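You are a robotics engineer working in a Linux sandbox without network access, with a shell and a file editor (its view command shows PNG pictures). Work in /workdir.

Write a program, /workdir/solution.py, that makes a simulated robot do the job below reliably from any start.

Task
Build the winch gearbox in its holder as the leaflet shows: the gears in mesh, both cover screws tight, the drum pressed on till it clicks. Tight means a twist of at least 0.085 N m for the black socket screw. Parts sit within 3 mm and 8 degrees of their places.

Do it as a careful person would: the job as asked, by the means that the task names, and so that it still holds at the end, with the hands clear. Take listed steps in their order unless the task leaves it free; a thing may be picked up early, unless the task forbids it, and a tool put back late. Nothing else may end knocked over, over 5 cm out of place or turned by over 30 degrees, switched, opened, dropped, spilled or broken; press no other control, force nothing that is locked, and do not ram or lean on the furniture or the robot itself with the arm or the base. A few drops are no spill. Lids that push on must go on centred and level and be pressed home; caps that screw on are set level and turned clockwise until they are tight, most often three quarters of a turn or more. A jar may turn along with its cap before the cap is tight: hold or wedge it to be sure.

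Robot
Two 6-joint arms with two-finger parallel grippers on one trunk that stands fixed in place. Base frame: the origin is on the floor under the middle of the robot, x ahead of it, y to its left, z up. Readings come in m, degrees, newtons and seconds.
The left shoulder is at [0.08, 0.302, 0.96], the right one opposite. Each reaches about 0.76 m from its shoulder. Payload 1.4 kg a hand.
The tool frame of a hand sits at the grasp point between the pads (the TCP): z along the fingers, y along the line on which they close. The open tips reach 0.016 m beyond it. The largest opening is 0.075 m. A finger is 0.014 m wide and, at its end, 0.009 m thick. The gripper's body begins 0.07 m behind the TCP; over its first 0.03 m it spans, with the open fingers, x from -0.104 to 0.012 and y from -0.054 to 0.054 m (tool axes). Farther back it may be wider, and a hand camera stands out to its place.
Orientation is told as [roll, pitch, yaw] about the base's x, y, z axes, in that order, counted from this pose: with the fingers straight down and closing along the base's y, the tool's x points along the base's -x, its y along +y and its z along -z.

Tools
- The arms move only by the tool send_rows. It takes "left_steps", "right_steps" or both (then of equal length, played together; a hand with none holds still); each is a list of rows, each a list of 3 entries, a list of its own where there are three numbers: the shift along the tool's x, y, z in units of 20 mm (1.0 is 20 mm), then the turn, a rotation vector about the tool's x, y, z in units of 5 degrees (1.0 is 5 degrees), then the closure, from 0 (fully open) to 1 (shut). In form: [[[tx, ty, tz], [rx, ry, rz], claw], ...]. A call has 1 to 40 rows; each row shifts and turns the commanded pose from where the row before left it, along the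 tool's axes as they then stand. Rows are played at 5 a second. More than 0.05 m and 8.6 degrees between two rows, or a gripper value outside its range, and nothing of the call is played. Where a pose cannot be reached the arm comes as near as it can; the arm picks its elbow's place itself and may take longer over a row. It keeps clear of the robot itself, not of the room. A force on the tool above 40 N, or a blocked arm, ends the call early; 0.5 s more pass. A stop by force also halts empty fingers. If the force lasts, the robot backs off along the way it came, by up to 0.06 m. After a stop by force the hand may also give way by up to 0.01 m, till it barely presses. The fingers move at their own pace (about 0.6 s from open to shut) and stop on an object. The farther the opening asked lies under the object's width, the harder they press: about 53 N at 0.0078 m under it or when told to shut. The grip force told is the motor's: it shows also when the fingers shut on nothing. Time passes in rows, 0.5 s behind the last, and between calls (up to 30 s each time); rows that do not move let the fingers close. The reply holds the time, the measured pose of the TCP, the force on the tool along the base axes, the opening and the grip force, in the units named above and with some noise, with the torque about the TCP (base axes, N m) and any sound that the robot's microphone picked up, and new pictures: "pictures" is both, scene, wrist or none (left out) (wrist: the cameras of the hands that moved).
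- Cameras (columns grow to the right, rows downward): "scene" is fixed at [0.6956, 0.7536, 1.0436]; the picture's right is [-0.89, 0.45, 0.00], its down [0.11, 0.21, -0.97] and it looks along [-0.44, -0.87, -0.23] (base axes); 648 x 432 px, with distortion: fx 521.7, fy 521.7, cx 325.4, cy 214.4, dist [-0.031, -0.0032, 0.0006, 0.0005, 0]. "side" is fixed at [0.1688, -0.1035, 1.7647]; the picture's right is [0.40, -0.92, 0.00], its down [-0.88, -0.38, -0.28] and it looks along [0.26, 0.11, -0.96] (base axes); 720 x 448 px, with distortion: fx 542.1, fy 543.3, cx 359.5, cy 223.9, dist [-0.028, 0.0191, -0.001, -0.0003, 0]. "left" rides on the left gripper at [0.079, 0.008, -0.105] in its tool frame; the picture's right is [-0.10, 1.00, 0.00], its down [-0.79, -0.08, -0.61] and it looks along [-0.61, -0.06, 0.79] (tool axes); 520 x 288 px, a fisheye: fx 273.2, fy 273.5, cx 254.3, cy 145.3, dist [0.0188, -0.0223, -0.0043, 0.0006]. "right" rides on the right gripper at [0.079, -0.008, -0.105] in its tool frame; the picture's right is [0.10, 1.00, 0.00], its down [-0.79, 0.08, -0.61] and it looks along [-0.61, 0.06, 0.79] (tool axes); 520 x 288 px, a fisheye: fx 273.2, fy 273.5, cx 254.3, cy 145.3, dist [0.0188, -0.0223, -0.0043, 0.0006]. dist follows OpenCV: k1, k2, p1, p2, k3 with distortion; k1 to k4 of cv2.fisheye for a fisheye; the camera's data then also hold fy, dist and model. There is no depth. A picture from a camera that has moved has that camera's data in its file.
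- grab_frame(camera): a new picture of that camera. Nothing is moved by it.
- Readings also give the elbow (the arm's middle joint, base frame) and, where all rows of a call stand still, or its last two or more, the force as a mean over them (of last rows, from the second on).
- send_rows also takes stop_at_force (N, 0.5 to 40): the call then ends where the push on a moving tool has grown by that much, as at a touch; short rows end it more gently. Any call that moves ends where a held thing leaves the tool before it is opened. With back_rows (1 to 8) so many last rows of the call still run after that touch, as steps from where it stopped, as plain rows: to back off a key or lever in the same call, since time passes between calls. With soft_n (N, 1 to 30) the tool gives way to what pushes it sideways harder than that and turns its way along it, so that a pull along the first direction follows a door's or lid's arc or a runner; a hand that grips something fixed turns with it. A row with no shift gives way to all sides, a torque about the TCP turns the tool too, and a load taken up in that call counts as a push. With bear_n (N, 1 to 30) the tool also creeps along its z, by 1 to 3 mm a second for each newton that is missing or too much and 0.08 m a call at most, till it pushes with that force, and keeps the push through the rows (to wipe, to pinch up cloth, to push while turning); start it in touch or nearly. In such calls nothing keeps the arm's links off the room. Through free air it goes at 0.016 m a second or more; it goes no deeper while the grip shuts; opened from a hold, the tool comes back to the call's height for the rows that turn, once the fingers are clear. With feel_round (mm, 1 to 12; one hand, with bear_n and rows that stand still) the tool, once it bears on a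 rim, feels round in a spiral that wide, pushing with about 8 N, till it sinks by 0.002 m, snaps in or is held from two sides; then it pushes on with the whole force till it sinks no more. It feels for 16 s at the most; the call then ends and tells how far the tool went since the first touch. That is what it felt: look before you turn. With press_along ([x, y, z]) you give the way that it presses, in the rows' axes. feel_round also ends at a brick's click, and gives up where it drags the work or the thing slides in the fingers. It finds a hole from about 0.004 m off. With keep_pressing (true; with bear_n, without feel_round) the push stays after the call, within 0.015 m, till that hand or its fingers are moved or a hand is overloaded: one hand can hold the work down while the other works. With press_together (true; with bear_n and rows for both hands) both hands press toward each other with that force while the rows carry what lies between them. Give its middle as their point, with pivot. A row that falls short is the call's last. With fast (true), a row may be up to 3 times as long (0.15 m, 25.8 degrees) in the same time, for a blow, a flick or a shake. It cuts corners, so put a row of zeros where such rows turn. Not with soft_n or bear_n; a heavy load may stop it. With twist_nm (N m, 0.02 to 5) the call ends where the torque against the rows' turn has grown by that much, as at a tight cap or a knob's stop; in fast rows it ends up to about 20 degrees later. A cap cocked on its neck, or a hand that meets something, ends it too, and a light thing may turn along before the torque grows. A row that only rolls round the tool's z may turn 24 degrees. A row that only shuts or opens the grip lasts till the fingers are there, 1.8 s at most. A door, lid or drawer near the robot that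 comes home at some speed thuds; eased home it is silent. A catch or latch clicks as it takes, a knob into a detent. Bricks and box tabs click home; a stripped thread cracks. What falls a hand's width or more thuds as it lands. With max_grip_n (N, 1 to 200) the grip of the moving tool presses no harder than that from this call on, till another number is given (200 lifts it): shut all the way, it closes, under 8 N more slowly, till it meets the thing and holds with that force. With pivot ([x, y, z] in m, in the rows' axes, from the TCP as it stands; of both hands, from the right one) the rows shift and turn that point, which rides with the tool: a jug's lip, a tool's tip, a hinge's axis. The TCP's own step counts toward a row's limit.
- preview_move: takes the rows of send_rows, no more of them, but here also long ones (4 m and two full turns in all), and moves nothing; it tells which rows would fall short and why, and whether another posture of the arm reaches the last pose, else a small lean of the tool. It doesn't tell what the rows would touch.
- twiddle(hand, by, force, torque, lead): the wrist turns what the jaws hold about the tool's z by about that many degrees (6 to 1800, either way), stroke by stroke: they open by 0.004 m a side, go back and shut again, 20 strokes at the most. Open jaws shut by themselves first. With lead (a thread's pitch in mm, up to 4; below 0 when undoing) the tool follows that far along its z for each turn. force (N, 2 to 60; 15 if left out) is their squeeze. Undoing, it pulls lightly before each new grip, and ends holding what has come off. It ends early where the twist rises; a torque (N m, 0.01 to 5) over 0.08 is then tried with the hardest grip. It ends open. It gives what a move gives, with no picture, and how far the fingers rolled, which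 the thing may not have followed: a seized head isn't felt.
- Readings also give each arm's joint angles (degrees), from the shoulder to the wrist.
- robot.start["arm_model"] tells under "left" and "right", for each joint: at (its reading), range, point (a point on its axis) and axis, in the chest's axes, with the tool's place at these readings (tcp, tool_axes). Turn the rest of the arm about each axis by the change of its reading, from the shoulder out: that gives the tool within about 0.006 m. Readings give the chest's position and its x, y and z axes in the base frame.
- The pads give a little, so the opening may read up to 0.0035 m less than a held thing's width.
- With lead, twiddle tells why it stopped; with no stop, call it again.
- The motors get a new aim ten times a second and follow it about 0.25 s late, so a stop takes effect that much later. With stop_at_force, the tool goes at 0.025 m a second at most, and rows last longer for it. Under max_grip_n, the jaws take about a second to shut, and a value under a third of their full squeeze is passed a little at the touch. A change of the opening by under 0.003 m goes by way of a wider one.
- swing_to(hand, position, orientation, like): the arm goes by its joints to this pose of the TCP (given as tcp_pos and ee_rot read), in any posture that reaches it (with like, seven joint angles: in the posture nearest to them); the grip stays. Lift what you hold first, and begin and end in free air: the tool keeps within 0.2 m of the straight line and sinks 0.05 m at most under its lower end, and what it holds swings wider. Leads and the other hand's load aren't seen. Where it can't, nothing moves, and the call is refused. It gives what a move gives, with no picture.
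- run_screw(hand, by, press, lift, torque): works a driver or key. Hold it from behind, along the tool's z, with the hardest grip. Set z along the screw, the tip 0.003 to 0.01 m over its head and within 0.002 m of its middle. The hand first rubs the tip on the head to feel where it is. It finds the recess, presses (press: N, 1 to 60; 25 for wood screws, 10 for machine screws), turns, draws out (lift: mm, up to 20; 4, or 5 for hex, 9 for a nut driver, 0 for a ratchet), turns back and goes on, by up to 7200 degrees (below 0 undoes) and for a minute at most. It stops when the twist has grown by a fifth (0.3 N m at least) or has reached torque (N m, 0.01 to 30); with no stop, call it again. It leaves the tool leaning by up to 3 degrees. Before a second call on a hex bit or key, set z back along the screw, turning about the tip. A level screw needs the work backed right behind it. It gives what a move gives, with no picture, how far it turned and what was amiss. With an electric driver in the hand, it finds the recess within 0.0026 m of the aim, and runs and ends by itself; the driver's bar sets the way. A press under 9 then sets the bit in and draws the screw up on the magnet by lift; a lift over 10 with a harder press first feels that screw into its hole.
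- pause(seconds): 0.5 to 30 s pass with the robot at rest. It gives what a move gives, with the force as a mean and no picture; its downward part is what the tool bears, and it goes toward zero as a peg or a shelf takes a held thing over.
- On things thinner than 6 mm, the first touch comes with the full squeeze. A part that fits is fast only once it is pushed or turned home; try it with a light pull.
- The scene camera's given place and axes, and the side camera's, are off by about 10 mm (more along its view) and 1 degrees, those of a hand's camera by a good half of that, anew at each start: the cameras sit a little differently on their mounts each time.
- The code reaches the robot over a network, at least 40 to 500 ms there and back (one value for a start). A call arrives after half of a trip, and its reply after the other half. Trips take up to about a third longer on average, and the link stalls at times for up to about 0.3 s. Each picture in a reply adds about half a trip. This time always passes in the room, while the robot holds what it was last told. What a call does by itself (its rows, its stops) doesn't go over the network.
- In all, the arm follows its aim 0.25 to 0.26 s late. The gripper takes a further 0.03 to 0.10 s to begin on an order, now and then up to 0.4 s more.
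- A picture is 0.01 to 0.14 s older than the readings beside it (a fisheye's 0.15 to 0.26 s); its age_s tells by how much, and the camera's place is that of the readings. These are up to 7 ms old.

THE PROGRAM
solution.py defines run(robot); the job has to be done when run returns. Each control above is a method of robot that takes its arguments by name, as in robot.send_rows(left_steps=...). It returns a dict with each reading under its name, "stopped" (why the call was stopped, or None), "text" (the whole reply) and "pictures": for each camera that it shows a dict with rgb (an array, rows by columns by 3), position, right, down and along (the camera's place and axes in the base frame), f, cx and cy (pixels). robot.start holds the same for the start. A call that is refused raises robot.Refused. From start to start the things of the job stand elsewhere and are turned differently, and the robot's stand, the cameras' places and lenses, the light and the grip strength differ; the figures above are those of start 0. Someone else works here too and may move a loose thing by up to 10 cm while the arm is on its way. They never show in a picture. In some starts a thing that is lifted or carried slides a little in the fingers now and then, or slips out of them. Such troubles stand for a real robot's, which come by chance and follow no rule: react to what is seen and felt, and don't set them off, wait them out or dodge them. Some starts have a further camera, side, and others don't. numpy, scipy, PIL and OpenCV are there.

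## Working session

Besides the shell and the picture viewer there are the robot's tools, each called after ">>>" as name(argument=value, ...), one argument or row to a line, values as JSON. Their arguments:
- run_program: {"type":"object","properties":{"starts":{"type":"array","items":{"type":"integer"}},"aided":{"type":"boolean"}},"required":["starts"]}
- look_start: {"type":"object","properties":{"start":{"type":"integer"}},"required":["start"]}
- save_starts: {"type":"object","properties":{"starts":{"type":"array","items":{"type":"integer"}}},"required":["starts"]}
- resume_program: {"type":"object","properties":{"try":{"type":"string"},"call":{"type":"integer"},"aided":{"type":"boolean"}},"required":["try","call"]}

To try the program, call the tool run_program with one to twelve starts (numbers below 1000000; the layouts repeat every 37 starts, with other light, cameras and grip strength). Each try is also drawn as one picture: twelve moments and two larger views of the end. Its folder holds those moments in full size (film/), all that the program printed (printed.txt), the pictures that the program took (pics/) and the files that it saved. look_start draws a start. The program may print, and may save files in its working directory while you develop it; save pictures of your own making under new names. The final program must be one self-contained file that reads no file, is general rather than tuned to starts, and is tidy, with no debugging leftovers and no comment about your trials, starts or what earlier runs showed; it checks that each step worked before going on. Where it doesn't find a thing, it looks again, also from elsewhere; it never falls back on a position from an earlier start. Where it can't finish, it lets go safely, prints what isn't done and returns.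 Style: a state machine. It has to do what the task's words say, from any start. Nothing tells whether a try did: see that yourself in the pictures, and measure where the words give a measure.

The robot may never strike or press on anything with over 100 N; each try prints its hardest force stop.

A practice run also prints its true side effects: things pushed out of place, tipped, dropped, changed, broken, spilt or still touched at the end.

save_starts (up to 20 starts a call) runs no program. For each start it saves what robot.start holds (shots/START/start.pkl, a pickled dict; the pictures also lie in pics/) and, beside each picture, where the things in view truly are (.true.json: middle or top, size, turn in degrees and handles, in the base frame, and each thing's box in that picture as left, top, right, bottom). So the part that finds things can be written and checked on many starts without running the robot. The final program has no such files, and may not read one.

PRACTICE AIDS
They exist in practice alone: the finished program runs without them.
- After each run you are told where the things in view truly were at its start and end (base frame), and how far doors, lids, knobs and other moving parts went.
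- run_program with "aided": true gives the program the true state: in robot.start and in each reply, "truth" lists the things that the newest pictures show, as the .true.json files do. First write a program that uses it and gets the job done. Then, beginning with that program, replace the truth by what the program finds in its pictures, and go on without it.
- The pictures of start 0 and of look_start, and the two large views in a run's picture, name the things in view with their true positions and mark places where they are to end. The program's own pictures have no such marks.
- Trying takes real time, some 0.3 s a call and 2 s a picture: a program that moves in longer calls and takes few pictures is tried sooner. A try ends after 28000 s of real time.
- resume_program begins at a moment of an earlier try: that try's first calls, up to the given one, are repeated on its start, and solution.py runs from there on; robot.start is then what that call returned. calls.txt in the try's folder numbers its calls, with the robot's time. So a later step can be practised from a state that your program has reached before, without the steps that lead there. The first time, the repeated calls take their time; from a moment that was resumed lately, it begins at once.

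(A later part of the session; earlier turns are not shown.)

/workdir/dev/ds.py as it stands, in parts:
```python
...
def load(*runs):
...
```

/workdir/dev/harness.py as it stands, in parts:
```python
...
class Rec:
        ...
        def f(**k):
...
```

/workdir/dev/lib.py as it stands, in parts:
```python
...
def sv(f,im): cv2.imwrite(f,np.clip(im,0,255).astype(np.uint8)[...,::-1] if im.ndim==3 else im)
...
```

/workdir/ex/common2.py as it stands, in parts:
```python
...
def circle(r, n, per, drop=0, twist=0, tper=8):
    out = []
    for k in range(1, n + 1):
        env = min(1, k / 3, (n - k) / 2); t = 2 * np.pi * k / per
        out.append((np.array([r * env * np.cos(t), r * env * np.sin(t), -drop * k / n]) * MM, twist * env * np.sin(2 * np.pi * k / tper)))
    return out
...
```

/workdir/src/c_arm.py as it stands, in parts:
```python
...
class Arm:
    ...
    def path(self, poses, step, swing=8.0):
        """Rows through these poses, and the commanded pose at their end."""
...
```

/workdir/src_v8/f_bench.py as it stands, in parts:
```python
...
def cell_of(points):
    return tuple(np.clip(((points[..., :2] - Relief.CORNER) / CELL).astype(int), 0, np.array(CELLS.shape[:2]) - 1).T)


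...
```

```bash
cd /workdir && cat dev/jobdev.py ex/e23.py mk.sh lg.sh && cat dev/t_fall.py dev/bench_at.py && cat dev/mock.py | head -150
```

```text
# ---- logging wrappers ----
def _truth(kind, p):
    c = [t for t in REC.truth or [] if all(w in t['name'] for w in kind.split())]
    t = min(c, key=lambda t: norm(np.array(t['centre']) - p)) if c else None
    return t and (t['centre'], t['tilt'], t['yaw'])
def _sounds(r): return ' | '.join(l for l in r['text'].split('\n') if not any(k in l for k in ('left_', 'right_', 'chest', 't: ', 'joints allow', 'stopped in')))
def _state(name):
    f = getattr(Job, name)
    def g(self):
        L('==', name, self.todo[0].kind if self.todo else '')
        try: nxt = f(self)
        except Trouble as e: L('!! TROUBLE', e); raise
        if name == 'choose' and self.plan and self.todo:
            p = self.plan; L('   plan', p.thing.kind, mm(p.thing.pose.p), p.arm.hand, p.angles, mm(p.opening), 'goal', mm(p.goal.p), round((p.goal @ p.held().inv()).yaw), 'step' if p.step else 'ASIDE', p.merit, 'BLIND' * bool(p.blind), 'tilt', round((p.goal @ p.held().inv()).tilt))
        if name in ('search', 'examine'):
            t = self.thing; L('   found', t.kind, mm(t.middle), round(t.pose.yaw), round(t.lean), _truth(t.kind, t.middle), nxt.__name__)
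        if name == 'survey':
            b = self.bench; L('   case', mm(b.case.p), b.case.yaw, 'block', b.block and mm(b.block.p), *[f'{t.kind}{"~" * int(not t.upright)} {np.round(t.pose.p * 1e3).astype(int)}' for t in b.loose])
        return nxt
    g.__name__ = name; setattr(Job, name, g)
STATES = 'orient survey search examine choose approach grip carry set_down thread seat feel inspect take_again reach_screw run_down tighten check_screw press recover put_aside finish'.split()
_measure = Job.measure
def _m(self, shot, outline, pose, cov, search=2.0):
    out, share = _measure(self, shot, outline, pose, cov, search); who = sys._getframe(1).f_code.co_name
    L('     ', who, mm(out.p), 'd', dm(out.minus(pose)), f'share {share:.2f}', '' if shot.located else 'UNLOCATED', _truth(self.thing.kind, out.p) or '' if who != 'see_case' else '')
    if who != 'see_case':
        big = np.ptp(outline(UP)[0], axis=0).max() > .06; zoomed(shot, [(outline, out)], who, 165 if big else 70)
    return out, share
Job.measure = _m
_send = Arm.send
def _s(self, rows, aim, **k):
    if REC.t > CAP[0]: L('## CAP'); raise ValueError('cap')
    r = _send(self, rows, aim, **k); who = [sys._getframe(i).f_code.co_name for i in (1, 2, 3)]
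    if who[0] == 'snap': return r
    p = (self.pose @ JOB.held).p if JOB.held else self.pose.p
    near = JOB.held and JOB.plan.step and JOB.bench.case.inv() @ p - [0, JOB.plan.step.place, 0]
    L('        ', who[2] if who[1] == 'sink' else '', who[1], who[0], len(rows), ('rel', mm(near)) if JOB.held and JOB.plan.step and norm(near[:2]) < .02 else mm(p), 'F', self.force.round(0), 'w', mm(self.width), 'STOP' * bool(r), ('T', self.value('wrist_torque')[2], round(self.pose.yaw)) if who[0] == 'twist' or who[1] == 'run_down' else '', _sounds(self.reply)[:300])
    return r
Arm.send = _s
_look = Arm.look
def _l(self, picture=None):
    fresh = picture is None
    if fresh: picture = self.snap(); was = self.pose
    s = _look(self, picture); who = sys._getframe(1).f_code.co_name
    if fresh:
        rel = JOB.held and JOB.plan.step and who == 'thread' and mm(JOB.bench.case.inv() @ JOB.part.p - [0, JOB.plan.step.place, 0])
        L('      look', who, mm(self.pose.p - was.p), '' if s.located else 'UNLOCATED', rel if isinstance(rel, np.ndarray) else '')
    return s
Arm.look = _l
_sb = Job.see_block
def _sb1(self, shot):
    was = self.thing.pose.p; o = _sb(self, shot); L('      see_block', o, mm(self.thing.pose.p), mm(self.thing.pose.p - was), _truth(self.thing.kind, was)); return o
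Job.see_block = _sb1
JOB = None; SKIP = (); _skips = [0]
def dev_main(robot):
    global JOB
    for n in STATES:
        if hasattr(Job, n): _state(n)
    JOB = Job(robot)
    if SKIP:
        f = Job.survey
        def survey(self):
            n = f(self); self.todo = [s for k, s in enumerate(LEAFLET) if k not in SKIP]; Job.survey = f; return n
        Job.survey = survey
    JOB.run()
def skip_failures(most=3):
    _recover = Job.recover
    def recover(self):
        nxt = _recover(self)
        if not self.held and self.troubles > most:
            L('## SKIP STEP'); self.arm.set_opening(.05); self.plan = None; self.troubles = self.plans = 0; self.todo.pop(0); _skips[0] += 1
            return self.choose if _skips[0] < 4 else self.finish
        return nxt
    Job.recover = recover
CAP = [1900]
_lk = Thing.likeness
def _lk1(self, shot):
    o = _lk(self, shot)
    if sys._getframe(1).f_code.co_name in ('inspect', 'see_thing'): L('      likeness', o[0])
    return o
Thing.likeness = _lk1
_st = shaft_top
def shaft_top(shot, up):
    o = _st(shot, up); L('      shaft_top', mm(o[0]), o[1], _truth('steel shaft', up.p - UP * .025)); return o
CAP[0] = 2000
_done = Job.done
def _d(self):
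    T = REC.truth or []; c = [t for t in T if 'gearbox case' in t['name']]
    for t in T if c else ():
        d = np.array(t['centre']) - c[0]['centre']
        if abs(d[0]) < .03 and abs(d[1]) < .07 and t['tilt'] > 20 and any(w in t['name'] for w in ('bush', 'shaft')):
            L('## BROKEN', t['name'], mm(d), t['tilt']); raise ValueError('broken')
    return _done(self)
Job.done = _d
#!/bin/bash
# mk.sh exp.py : dev build
cd /workdir; cat src/*.py dev/harness.py $1 > solution.py; python3 -m py_compile solution.py && echo built
#!/bin/bash
# lg.sh RUN from to : compact log
awk -v a=$2 -v b=$3 '$1>=a && $1<=b' /workdir/runs/$1/log.txt | sed -E 's/ +/ /g; s/\[ /[/g; s/\(.rel., array\(//; s/\)\)//; s/\.([] ,])/\1/g' | cut -d' ' -f2,4- | cut -c1-${W:-170}
import sys,time; sys.path.insert(0,'/workdir/dev')
from ds import *
def bench_for(S,kind):
    s=S[0]; B=Bench(); B.case=s.case; T={}
    B.bare=(CELLS[...,0]>.17)&(CELLS[...,0]<.62)&(abs(CELLS[...,1])<.4)
    for v in S:
        for t in v.truth or []:
            if not any(o['name']==t['name'] and norm(np.array(o['centre'])-t['centre'])<.005 for o in T.values()): T[len(T)]=t
    tg=None
    for t in T.values():
        c=np.array(t['centre'])-s.shift; k=[k for k,n in NAMES.items() if n in t['name'] and k!='case' and 'holder' not in t['name']]
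        if 'parts block' in t['name']: B.block=Pose(at(c,TABLE),spin(t['yaw']+90))
        if k:
            th=laid(k[0],c,t['yaw']+90*(k[0]=='cover'),0); th.t=t; B.loose.append(th)
    if B.block is not None:
        key=[t for t in T.values() if 'key' in t['name']]
        if key and (B.block.inv()@(np.array(key[0]['centre'])-s.shift))[1]>0: B.block=Pose(B.block.p,spin(180)@B.block.R)
    c=[t for t in B.loose if t.kind==kind]
    tg=min(c,key=lambda t:norm(t.middle-s.thing.p)-(t.t['tilt']>30)*.1) if c else None
    B.loose=[t for t in B.loose if t is not tg and t.t['tilt']<30 and (t.kind!=kind or kind in ('bush','screw','short shaft'))]
    return B,tg
ims=[]
import os
if os.environ.get('V'):
    _es=edge_share
    def es(views,t):
        e=_es(views,t); print('    ',mm(t.middle),round(t.pose.yaw),round(t.lean),len(views),round(match(views,t),2),round(e,2)); return e
    import lib; lib.edge_share=es
for run in sys.argv[1:]:
    S=[s for s in load(run) if 'search' in s.who]
    for i in range(0,len(S),3):
        V=S[i:i+3]; kind=V[0].kind
        if kind=='cover': continue
        B,tg=bench_for(V,kind); t0=time.time(); f=B.sight_fallen(V,kind)
        print(run,V[0].n,kind,'true',tg and (mm(tg.middle),tg.t['tilt']),'found',f and (mm(f[0].middle),round(f[0].pose.yaw),round(f[0].lean),round(match([B.without_known(v) for v in V],f[0]),2),round(edge_share(V,f[0]),2)),f'{time.time()-t0:.1f}s')
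        if f:
            for v in V:
                c=v.project(f[0].middle); ims.append(overlay(v,[(f[0].pose@f[0].shape.outline(f[0].pose.inv()@v.pose.p)[0],(255,255,0))],3,(c[0]-40,c[1]-40,c[0]+40,c[1]+40)))
sv('/workdir/v/a.png',tile(ims,6))
# bench_at.py RUN CALL : replays the run to the first state that begins at/after CALL, pickles the bench and arms
import sys,os,pickle,glob,numpy as np
def replay_to(run,call):
    d=f'/workdir/runs/{run}'; LOG=[]
    for name in sorted(glob.glob(d+'/log*.pkl')):
        f=open(name,'rb')
        while True:
            try: LOG.append(pickle.load(f))
            except EOFError: break
    os.makedirs('/tmp/rp_'+run,exist_ok=True); os.chdir('/tmp/rp_'+run)
    G={'__name__':'sol'}; exec(compile(open(d+'/solution.py').read(),'sol','exec'),G)
    class Stop(BaseException): pass
    class R:
        class Refused(Exception): pass
        start=LOG[0][2]; i=0
        def __getattr__(s,n):
            def f(**k):
                s.i+=1; assert LOG[s.i][0]==n,(s.i,n); return LOG[s.i][2]
            return f
    G['previews']=lambda r:None; G['show']=lambda *a,**k:None
    r=R(); ch=G['Job'].choose; SH=[]
    rd=G['Bench'].read
    def read(self,shots,wanted): SH[:]=shots; return rd(self,shots,wanted)
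    G['Bench'].read=read
    def choose(self):
        if r.i>=call: raise Stop
        return ch(self)
    choose.__name__='choose'; G['Job'].choose=choose
    try: G['run'](r)
    except Stop: pass
    return G,SH,LOG
if __name__=='__main__':
    run,call=sys.argv[1],int(sys.argv[2]); G,SH,LOG=replay_to(run,call); J=G['JOB']; B=J.bench; P=lambda p: p and (p.p.copy(),p.R.copy())
    T=lambda ts:[(t.kind,P(t.pose)) for t in ts]
    pickle.dump(dict(loose=T(B.loose),fitted=T(B.fitted),case=P(B.case),block=P(B.block),rest=P(B.rest),ground=B.ground,mat=B.mat,bare=B.bare,
      arms=[(a.hand,P(a.mount),a.correction.terms) for a in J.arms],start=LOG[0][2],
      shots=[dict(rgb=s.rgb.astype(np.uint8),focal=s.focal,centre=s.centre,dist=s.dist,pose=P(s.pose),tool=P(s.tool),hidden=np.packbits(s.hidden),located=s.located,mat_colour=getattr(s,'mat_colour',None)) for s in SH]),open(f'/workdir/v/bench_{run}_{call}.pkl','wb'))
"""logic dry run: python3 dev/mock.py LAYOUT SEED [exp files]; no vision"""
exec(open('/workdir/dev/truthbench.py').read())
import os, time
os.makedirs('/tmp/mock', exist_ok=True); os.chdir('/tmp/mock')
LAY, rng = int(sys.argv[1]), np.random.default_rng(int(sys.argv[2]))
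for f in ['dev/harness.py', 'dev/jobdev.py'] + sys.argv[3:]: exec(compile(open('/workdir/' + f).read(), f, 'exec'))
from scipy.spatial.transform import Rotation
TRUE, _ = full_bench(LAY); ERR = float(os.environ.get('ERR', .7)); SLIP = float(os.environ.get('SLIP', 0))
class Mock:
    class Refused(Exception): pass
    def __init__(s):
        s.start = pickle.load(open(f'/workdir/shots/{LAY}/start.pkl', 'rb')); s.t = 0
        s.pose = {h: Arm(s, h).reading() for h in HANDS}; s.w = {h: .075 for h in HANDS}; s.held = None; s.fit = []
    def reply(s, stopped=None, text=''):
        o = {'t': s.t, 'stopped': stopped, 'text': text, 'pictures': {h: s.start['pictures'][h] for h in HANDS}}
        for h in HANDS:
            o.update({h + '_tcp_pos': s.pose[h].p.tolist(), h + '_ee_rot': Rotation.from_matrix(s.pose[h].R @ FINGERS_DOWN).as_euler('xyz', degrees=True).tolist(), h + '_gripper_width': s.w[h], h + '_wrist_force': [0, 0, 0], h + '_wrist_torque': [0, 0, 0], h + '_gripper_force': 0})
        return o
    def floor(s, th, p, was):
        l = TRUE.case.inv() @ p
        for st in LEAFLET:
            off = norm(l[:2] - [0, st.place])
            if st.kind == th.kind and off < .006:
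                if was > TABLE + st.entry - .001 and off > .001: return TABLE + st.entry
                if st.kind in CATCHES and was > TABLE + st.seat + .008 and s.teeth: return TABLE + st.seat + .009
                return TABLE + st.seat
        return TABLE
    def send_rows(s, left_steps=None, right_steps=None, **k):
        h, rows = ('left', left_steps) if left_steps else ('right', right_steps); assert 0 < len(rows) <= 40; s.t += 1.1; s.teeth = rng.random() < .5
        for t, r, c in rows:
            t, r = np.array(t) * .02, np.array(r) * 5; assert norm(t) <= .0501 and (norm(r) <= 8.6 or (norm(r[:2]) + norm(t) < 1e-6 and norm(r) <= 24)) and 0 <= c <= 1, (t, r, c); s.t += .2
            old = s.pose[h]; new = old @ Pose(t, turn(np.radians(r))); s.pose[h] = new; w = OPENING * (1 - c)
            if s.held and s.held[0] == h:
                _, th, rel = s.held
                slip = norm(t) > .01 and rng.random() < SLIP
                if w > s.w[h] + .002 or slip:
                    p = (old @ rel).p; s.teeth = rng.random() < .2; z = s.floor(th, p, p[2]); s.held = None
                    if z > TABLE: th.pose = Pose(at(p, z), spin(th.pose.yaw))
                    elif slip:
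                        rl = TRUE.relief([th])
                        while True:
                            q = laid(th.kind, p + at(rng.normal(0, .04, 2), 0), rng.uniform(0, 360), rng.choice(LEANS[th.kind])).on_level(TABLE)
                            if q.middle[0] > .2 and rl.under(q.pose @ q.shape.skin(), 3).max() <= TABLE: break
                        th.pose = q.pose; L('#### SLIP', th.kind, mm(q.middle), round(q.pose.yaw), round(q.lean))
                    else: th.pose = th.rested().pose
                    if c == 1: s.w[h] = 0; return s.reply('the held thing left the tool')
                else:
                    th.pose = new @ rel; z = s.floor(th, th.pose.p, (old @ rel).p[2])
                    if th.underside < z - 1e-4:
                        s.pose[h] = new.shifted(UP * (z - th.underside)); th.pose = s.pose[h] @ rel
                        if 'stop_at_force' in k: return s.reply('the force on the tool changed by as much as was asked')
                    continue
            tip = new @ np.array([0, 0, .0125])
            near = [th for th in TRUE.loose if norm((th.middle - tip)[:2]) < (.014 if th.upright and th.kind != 'cover' else .03) and th.underside - .002 < min((new @ HEEL)[2], (new @ TOE)[2]) < max(s_[:, 2].max() for s_ in th.solids())]
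            if near and w < s.w[h] - .001 and c == 1 and s.w[h] > grip_of(near[0]).width:
                th = min(near, key=lambda th: abs(tip[2] - th.pose.p[2] - GRIPS[th.kind].height)); s.w[h] = grip_of(th).width - .0015
                if th.kind in REVERSIBLE and th.pose.R[:, 2] @ JOB.thing.pose.R[:, 2] < 0: th.reverse()
                s.held = h, th, between_pads(th, new); continue
            s.w[h] = w
            if w < .0095 and 'stop_at_force' in k:
                low = (new @ HEEL)[2]; tops = [th.pose.p[2] + th.shape.height for th in TRUE.loose if norm((th.middle - tip)[:2]) < .012 and (w < .005 or 'shaft' not in th.kind)]
                if tops and low < max(tops): s.pose[h] = new.shifted(UP * (max(tops) - low)); return s.reply('the force on the tool changed by as much as was asked')
        if 'twist_nm' in k and rng.random() < .5: return s.reply('the torque grew')
        return dict(s.reply(), heard='snap' if s.held and s.held[1].kind == 'drum' and s.held[1].pose.p[2] < .7925 and rng.random() < .5 else None)
    def grab_frame(s, camera): return s.reply()
    def preview_move(s, **k): return s.reply()
    def pause(s, seconds): return s.reply()
    def twiddle(s, hand, **k): s.w[hand] = .018; return s.reply(None, 'twist')
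Correction.true = lambda s, p: p; Correction.read = lambda s, p, rounds=4: p
def _look(self, picture=None):
    sh = Shot(self.robot.start['pictures'][self.hand], self.pose @ self.nominal); sh.tool = self.pose; sh.located = True; return sh
Arm.look = _look; Arm.snap = lambda s: None; zoomed = lambda *a, **k: None
align = lambda shot, outline, pose, cov, search=0: (pose, .7)
def _see(self, shot, doubt):
    thing = self.thing
    c = [t for t in TRUE.loose if t.kind == thing.kind and norm(t.middle - thing.middle) < .01]
    if not c: raise Trouble('not where it was')
    thing.pose = thing.pose.shifted(c[0].middle - thing.middle + at(rng.normal(0, ERR * MM, 2), 0))
Job.see_thing = _see; Job.is_screw = lambda *a: False
def _loose(self): return [Thing(t.kind, Pose(t.pose.p, t.pose.R)) for t in TRUE.loose if not covers(TRUE.case, CASE_HALF, t.middle)]
def orient(self):
    for a in self.arms: a.mount = a.nominal
    self.use(self.arms[0]); self.bench = copy.copy(TRUE); self.bench.fitted = []; return self.survey
def survey(self): self.bench.loose = _loose(self); return self.choose
def _again(self, shots, lost):
    self.loose = [t for t in self.loose if t is not lost]
    c = [t for t in _loose(self) if t.kind == lost.kind and all(norm(t.middle - o.middle) > .005 for o in self.loose)]
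    if c: lost.pose = min(c, key=lambda t: norm(t.middle - lost.middle)).pose
    self.loose.append(lost); return bool(c)
Job.orient = orient; Job.survey = survey; Bench.find_again = _again
t0 = time.time(); run(Mock()); print('sim', round(REC.t), 'calls', REC.n, 'real', round(time.time() - t0), 'left', len(JOB.todo))
```

```bash
cd /workdir && cat dev/ds.py dev/shots.py dev/replay.py | head -120; grep -n "TROUBLE\|found\|case \[" runs/039_start38/log.txt | cut -c1-260 | head -40
```

```text
from lib import *
NAMES={'bush':'bush','short shaft':'short steel','long shaft':'long steel','spacer':'spacer','orange gear':'orange','pinion':'pinion','blue gear':'blue','cover':'gearbox cover','screw':'socket screw','drum':'drum','case':'gearbox case'}
def load(*runs):
    out=[]
    for run in runs:
        D=pickle.load(open(f'/workdir/v/ds_{run}.pkl','rb')); S=[]
        for d in D['shots']:
            s=Shot.__new__(Shot); s.__dict__=dict(d); s.rgb=d['rgb'].astype(np.float32); s.hidden=np.unpackbits(d['hidden']).reshape(288,520)>0; s.mat_colour=np.array([62.,104,92]); s.run=run
            for k in ('pose','tool','thing','held','case'): setattr(s,k,d[k] and Pose(*d[k]))
            s.step=d['step'] and Step(*(('fit',)+tuple(d['step']))[-5:]); S.append(s)
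        c0=[np.array(t['centre'])-s.case.p for s in S for t in s.truth or [] if 'gearbox case' in t['name'] and s.case]
        shift=at(np.mean(c0[:12],0),0)
        for s in S: s.shift=shift
        out+=S
    return out
def true_of(s,kind,near):
    c=[t for t in s.truth or [] if NAMES[kind] in t['name']]
    if not c: return None
    t=min(c,key=lambda t:norm(np.array(t['centre'])-s.shift-near))
    return np.array(t['centre'])-s.shift-UP*(SHAPES[kind].height/2), t['tilt']
def mm(v): return np.round(np.asarray(v)*1e3,1)
def load_bench(name):
    D=pickle.load(open(f'/workdir/v/bench_{name}.pkl','rb')); B=Bench(); Q=lambda p: p and Pose(*p)
    B.loose,B.fitted=([Thing(k,Q(p)) for k,p in D[n]] for n in ('loose','fitted'))
    B.case,B.block,B.rest=Q(D['case']),Q(D['block']),Q(D['rest']); B.ground,B.mat,B.bare=D['ground'],D['mat'],D['bare']
    class F: start=D['start']
    A=[]
    for h,m,t in D['arms']:
        a=Arm(F,h); a.mount=Q(m); a.correction.terms=t; A.append(a)
    S=[]
    for d in D['shots']:
        s=Shot.__new__(Shot); s.__dict__=dict(d); s.rgb=d['rgb'].astype(np.float32); s.hidden=np.unpackbits(d['hidden']).reshape(288,520)>0
        s.pose,s.tool=Q(d['pose']),Q(d['tool']); S.append(s)
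    return B,A,S
import sys; sys.path.insert(0,'/workdir/dev')
from ds import *
ims=[]
for a in sys.argv[1:]:
    run,ns=a.split(':'); S=load(run)
    for n in map(int,ns.split(',')):
        s=[s for s in S if s.n==n][0]; P=[]
        if s.thing is not None:
            p=s.tool@s.held if s.held is not None else s.thing; P.append((p@SHAPES[s.kind].outline(p.inv()@s.pose.p)[0][::2],(255,255,0)))
        im=overlay(s,P,1.15); cv2.putText(im,f'{run[9:]} {n} {s.who[0]} {s.kind} {"" if s.located else "UNLOC"}',(2,14),0,.5,(255,255,255)); ims.append(im)
sv('/workdir/v/a.png',tile(ims,3))
import sys,os,pickle,numpy as np
run=sys.argv[1]; d=f'/workdir/runs/{run}'
import glob; LOG=[]
for name in sorted(glob.glob(d+'/log*.pkl')):
    f=open(name,'rb')
    while True:
        try: LOG.append(pickle.load(f))
        except EOFError: break
os.makedirs('/tmp/rp_'+run,exist_ok=True); os.chdir('/tmp/rp_'+run)
G={'__name__':'sol'}; exec(compile(open(d+'/solution.py').read(),'sol','exec'),G)
class R:
    class Refused(Exception): pass
    start=LOG[0][2]; i=0
    def __getattr__(s,n):
        def f(**k):
            s.i+=1; assert LOG[s.i][0]==n,(s.i,n); return LOG[s.i][2]
        return f
G['previews']=lambda r:None
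r=R(); out=[]; look=G['Arm'].look; P=lambda p: p and (p.p.copy(),p.R.copy())
def lk(self,picture=None):
    s=look(self,picture); J=G['JOB']; who=[sys._getframe(i).f_code.co_name for i in (1,2,3)]
    if picture is None:
        pl=J.plan
        out.append(dict(n=r.i,who=who,hand=self.hand,rgb=s.rgb.astype(np.uint8),focal=s.focal,centre=s.centre,dist=s.dist,pose=P(s.pose),tool=P(s.tool),hidden=np.packbits(s.hidden),located=s.located,width=self.width,
            truth=LOG[r.i][2].get('truth'),kind=J.thing and J.thing.kind,thing=J.thing and P(J.thing.pose),held=P(J.held),case=P(J.bench.case),step=pl and pl.step and tuple(pl.step),level=sys._getframe(1).f_locals.get('level')))
    return s
fa=G['Bench'].find_again; finds=[]
def fa2(self,shots,lost):
    T=lambda ts:[(t.kind,P(t.pose)) for t in ts if t is not lost]
    finds.append(dict(n=r.i,count=len(shots),kind=lost.kind,was=P(lost.pose),loose=T(self.loose),fitted=T(self.fitted),case=P(self.case),block=P(self.block),rest=P(self.rest),ground=self.ground,mat=self.mat,bare=self.bare))
    return fa(self,shots,lost)
G['Bench'].find_again=fa2
G['Arm'].look=lk; G['show']=lambda *a,**k:None
G['run'](r); pickle.dump(dict(shots=out,finds=finds,truth0=LOG[0][2].get('truth')),open(f'/workdir/v/ds_{run}.pkl','wb')); print(run,len(out),r.i,len(LOG))
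21:  35   86.5    case [380.3   0.2 740. ] -0.01 block [540.2 105.2 740. ] cover [ 474 -160  750] long shaft [540 122 748] short shaft [540 190 748] short shaft [540 156 748] blue gear [ 310 -260  740] orange gear [297  24 740] drum [468   6 740] screw [266 -8
41:  45  129.5       see_case [380.    0.1 740. ] d [-0.   0.  -0.3 -0.2 -0.1 -0. ] share 0.58  
59:  59  155.3       see_case [379.9  -0.3 740. ] d [-0.   0.   0.2 -0.1 -0.4 -0. ] share 0.64  
81:  69  179.1       see_case [380.   -0.4 740. ] d [ 0.  -0.   0.   0.2 -0.1  0. ] share 0.78  
95:  79  196.1       see_case [380.1  -0.1 740. ] d [ 0.  -0.   0.   0.1  0.3  0. ] share 0.71  
116:  88  214.0       see_case [379.9  -0.  740. ] d [-0.  -0.   0.  -0.2  0.1  0. ] share 0.66  
128:  96  227.8       see_case [379.8   0.2 740. ] d [ 0.   0.  -0.  -0.1  0.2  0. ] share 0.60  
148: 106  253.0       see_case [379.7  -0.  740. ] d [-0.   0.  -0.1 -0.1 -0.2 -0. ] share 0.56  
158: 112  264.9       see_case [379.9   0.1 740. ] d [-0.   0.   0.1  0.1  0.1  0. ] share 0.57  
178: 121  289.6       see_case [380.  -0. 740.] d [-0.  -0.   0.   0.1 -0.1  0. ] share 0.64  
192: 131  308.2       see_case [380.  -0. 740.] d [-0. -0.  0.  0. -0.  0.] share 0.63  
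212: 140  324.0       see_case [380.   -0.1 740. ] d [ 0.  -0.  -0.1 -0.  -0.1  0. ] share 0.68  
229: 153  347.7       see_case [380.   -0.2 740. ] d [ 0.  -0.  -0.   0.1 -0.   0. ] share 0.68  
251: 162  364.4       see_case [379.9   0.1 740. ] d [-0.  -0.   0.2 -0.1  0.3 -0. ] share 0.72  
269: 176  392.8       see_case [380.    0.2 740. ] d [ 0.  -0.   0.1  0.1  0.   0. ] share 0.69  
280: 178  400.9 !! TROUBLE the orange gear is not where it was
290: 185  419.6    found orange gear [308.3 -33.7 749. ] 0 0 ([0.308, -0.034, 0.749], 0, 146.0) examine
301: 190  437.8    found orange gear [308.1 -34.2 749. ] 0 0 ([0.308, -0.034, 0.749], 0, 146.0) choose
320: 199  454.2       see_case [380.   -0.4 740. ] d [ 0.  -0.  -0.1 -0.  -0.6 -0. ] share 0.47  
333: 208  470.3       see_case [380.   -0.1 740. ] d [ 0.  -0.   0.1  0.   0.3  0. ] share 0.56  
355: 218  495.8       see_case [380.1   0.  740. ] d [ 0.  -0.   0.   0.1  0.2 -0. ] share 0.56  
373: 232  520.8       see_case [380.1   0.  740. ] d [ 0.   0.   0.2  0.1 -0.  -0. ] share 0.56  
395: 242  543.0       see_case [380.  -0. 740.] d [ 0.  -0.  -0.2 -0.1 -0.   0. ] share 0.53  
438: 280  604.1 !! TROUBLE the fingers stand 4 mm apart on the blue gear
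451: 289  619.5 !! TROUBLE the fingers stand 4 mm apart on the blue gear
478: 304  650.5       see_case [379.8   0.4 740. ] d [ 0.  -0.  -0.1 -0.2  0.5  0. ] share 0.53  
491: 313  665.7       see_case [379.7   0.6 740. ] d [-0.  -0.   0.  -0.   0.1  0. ] share 0.50  
512: 322  682.7       see_case [379.8   0.8 740. ] d [-0.   0.   0.1  0.1  0.2  0. ] share 0.67  
524: 330  696.0       see_case [379.8   0.6 740. ] d [-0.  -0.   0.1 -0.  -0.2  0. ] share 0.57  
539: 336  718.7    found screw [578.9  88.2 748. ] 0 0 ([0.579, 0.088, 0.748], 0, -12.0) choose
553: 344  735.3 !! TROUBLE the part has slipped out of the fingers
563: 351  755.9    found screw [578.8  87.6 748. ] 0 0 ([0.577, 0.078, 0.744], 76, -17.0) survey
580: 380  824.9    case [379.8   0.6 740. ] 0.19 block [540.2 105.4 740. ] drum [468   6 740] screw~ [727 -94 743]
589: 384  843.8 !! TROUBLE the screw is not where it was
598: 390  865.2    found screw [682.3 -99.9 781.3] 36 60 ([0.577, 0.078, 0.744], 76, -17.0) examine
608: 394  879.3    found screw [ 680.2 -101.4  783.8] 48 75 ([0.577, 0.078, 0.744], 76, -17.0) choose
610: 394  879.3 !! TROUBLE no way was found to take the screw
628: 423  955.4    case [379.8   0.6 740. ] 0.19 block [540.2 105.3 740. ] drum [468   6 740] screw~ [729 -94 743]
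638: 428  979.3 !! TROUBLE the screw is not where it was
647: 434 1000.2    found screw [684.3 -99.8 779. ] 28 56 ([0.577, 0.078, 0.744], 76, -17.0) examine
```

```bash
cd /workdir && python3 dev/shots.py 039_start38:347,349,351,386,388,390 && python3 - <<'E'
import pickle
D=pickle.load(open('/workdir/v/ds_039_start38.pkl','rb'))
print([(s['n'],s['who'][1]) for s in D['shots'] if s['n']>340][:30]); print([(f['n'],f['count'],f['kind']) for f in D['finds']])
E
```

```text
[(343, 'grip'), (347, 'search'), (349, 'search'), (351, 'search'), (382, 'examine'), (384, 'examine'), (386, 'search'), (388, 'search'), (390, 'search'), (392, 'examine'), (394, 'examine'), (426, 'examine'), (428, 'examine'), (430, 'search'), (432, 'search'), (434, 'search'), (436, 'examine'), (438, 'examine'), (440, 'g'), (442, 'g'), (447, 'search'), (449, 'search'), (451, 'search'), (453, 'examine'), (455, 'examine'), (487, 'examine'), (489, 'examine')]
[(185, 3, 'orange gear'), (190, 2, 'orange gear'), (336, 2, 'screw'), (351, 3, 'screw'), (384, 2, 'screw'), (390, 3, 'screw'), (394, 2, 'screw'), (428, 2, 'screw'), (434, 3, 'screw'), (438, 2, 'screw'), (451, 3, 'screw'), (455, 2, 'screw'), (489, 2, 'screw')]
```

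View /workdir/v/a.png

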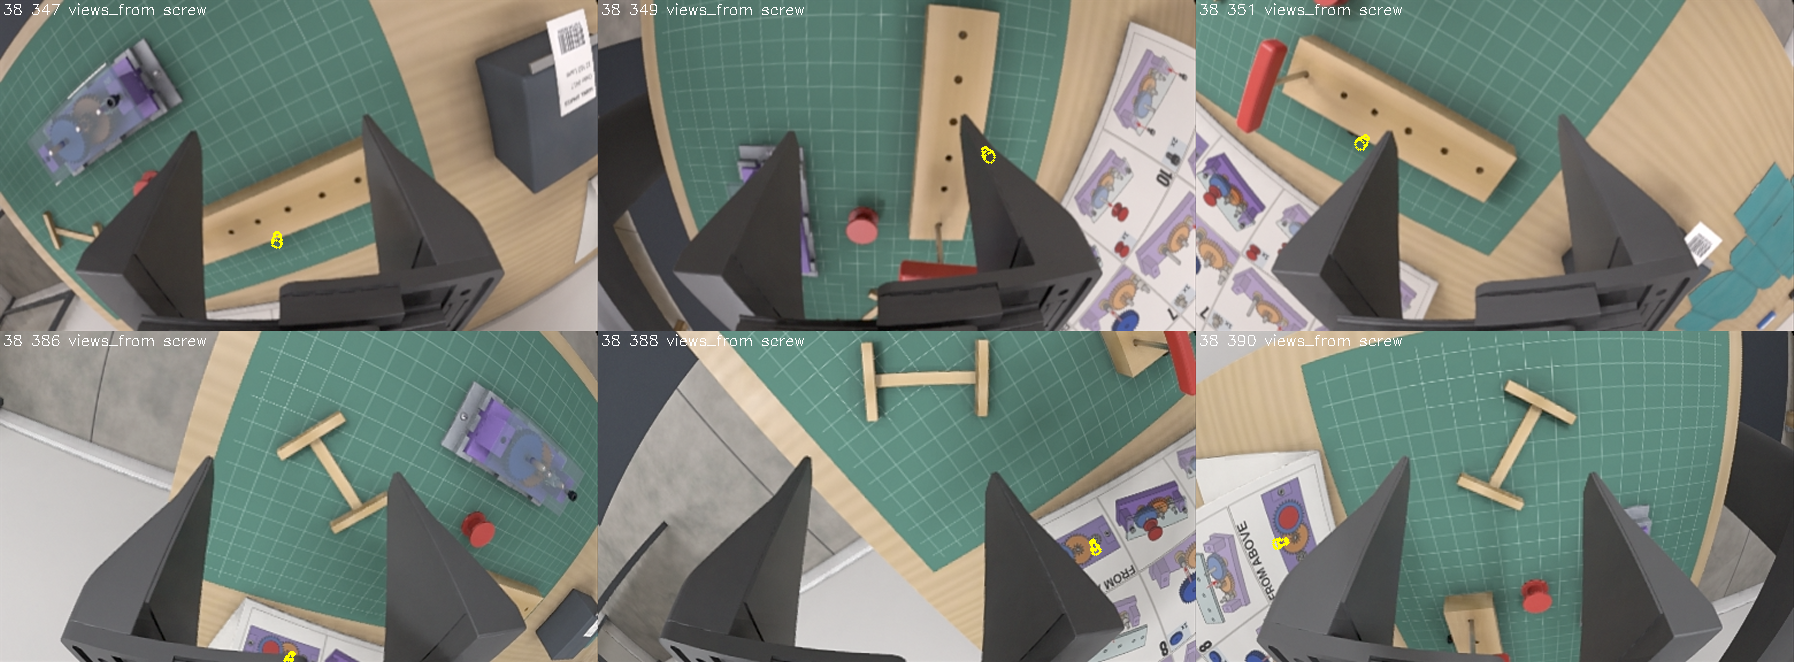

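```bash
cd /workdir && cat > /tmp/g1.py <<'E'
import sys; sys.path.insert(0,'/workdir/dev')
from ds import *
D=pickle.load(open('/workdir/v/ds_039_start38.pkl','rb'))
ims=[]
for f in (D['finds'][3],D['finds'][5]):
    im=np.zeros(f['bare'].shape+(3,),np.uint8); im[...,1]=f['mat']*120; im[...,0]=(f['bare']&~f['mat'])*160; im[...,2]=np.minimum(f['ground'].astype(int)*2+60*(f['ground']>0),255)
    for p in ([.727,-.094],[.682,-.1]):
        c=cell_of(np.array([p+[0]])); cv2.circle(im,(int(c[1][0]),int(c[0][0])),3,(255,255,0),1)
    ims.append(im[::-1,::-1].copy())
sv('/workdir/v/a.png',np.hstack(ims))
E
python3 /tmp/g1.py
```

```text
(no output)
```

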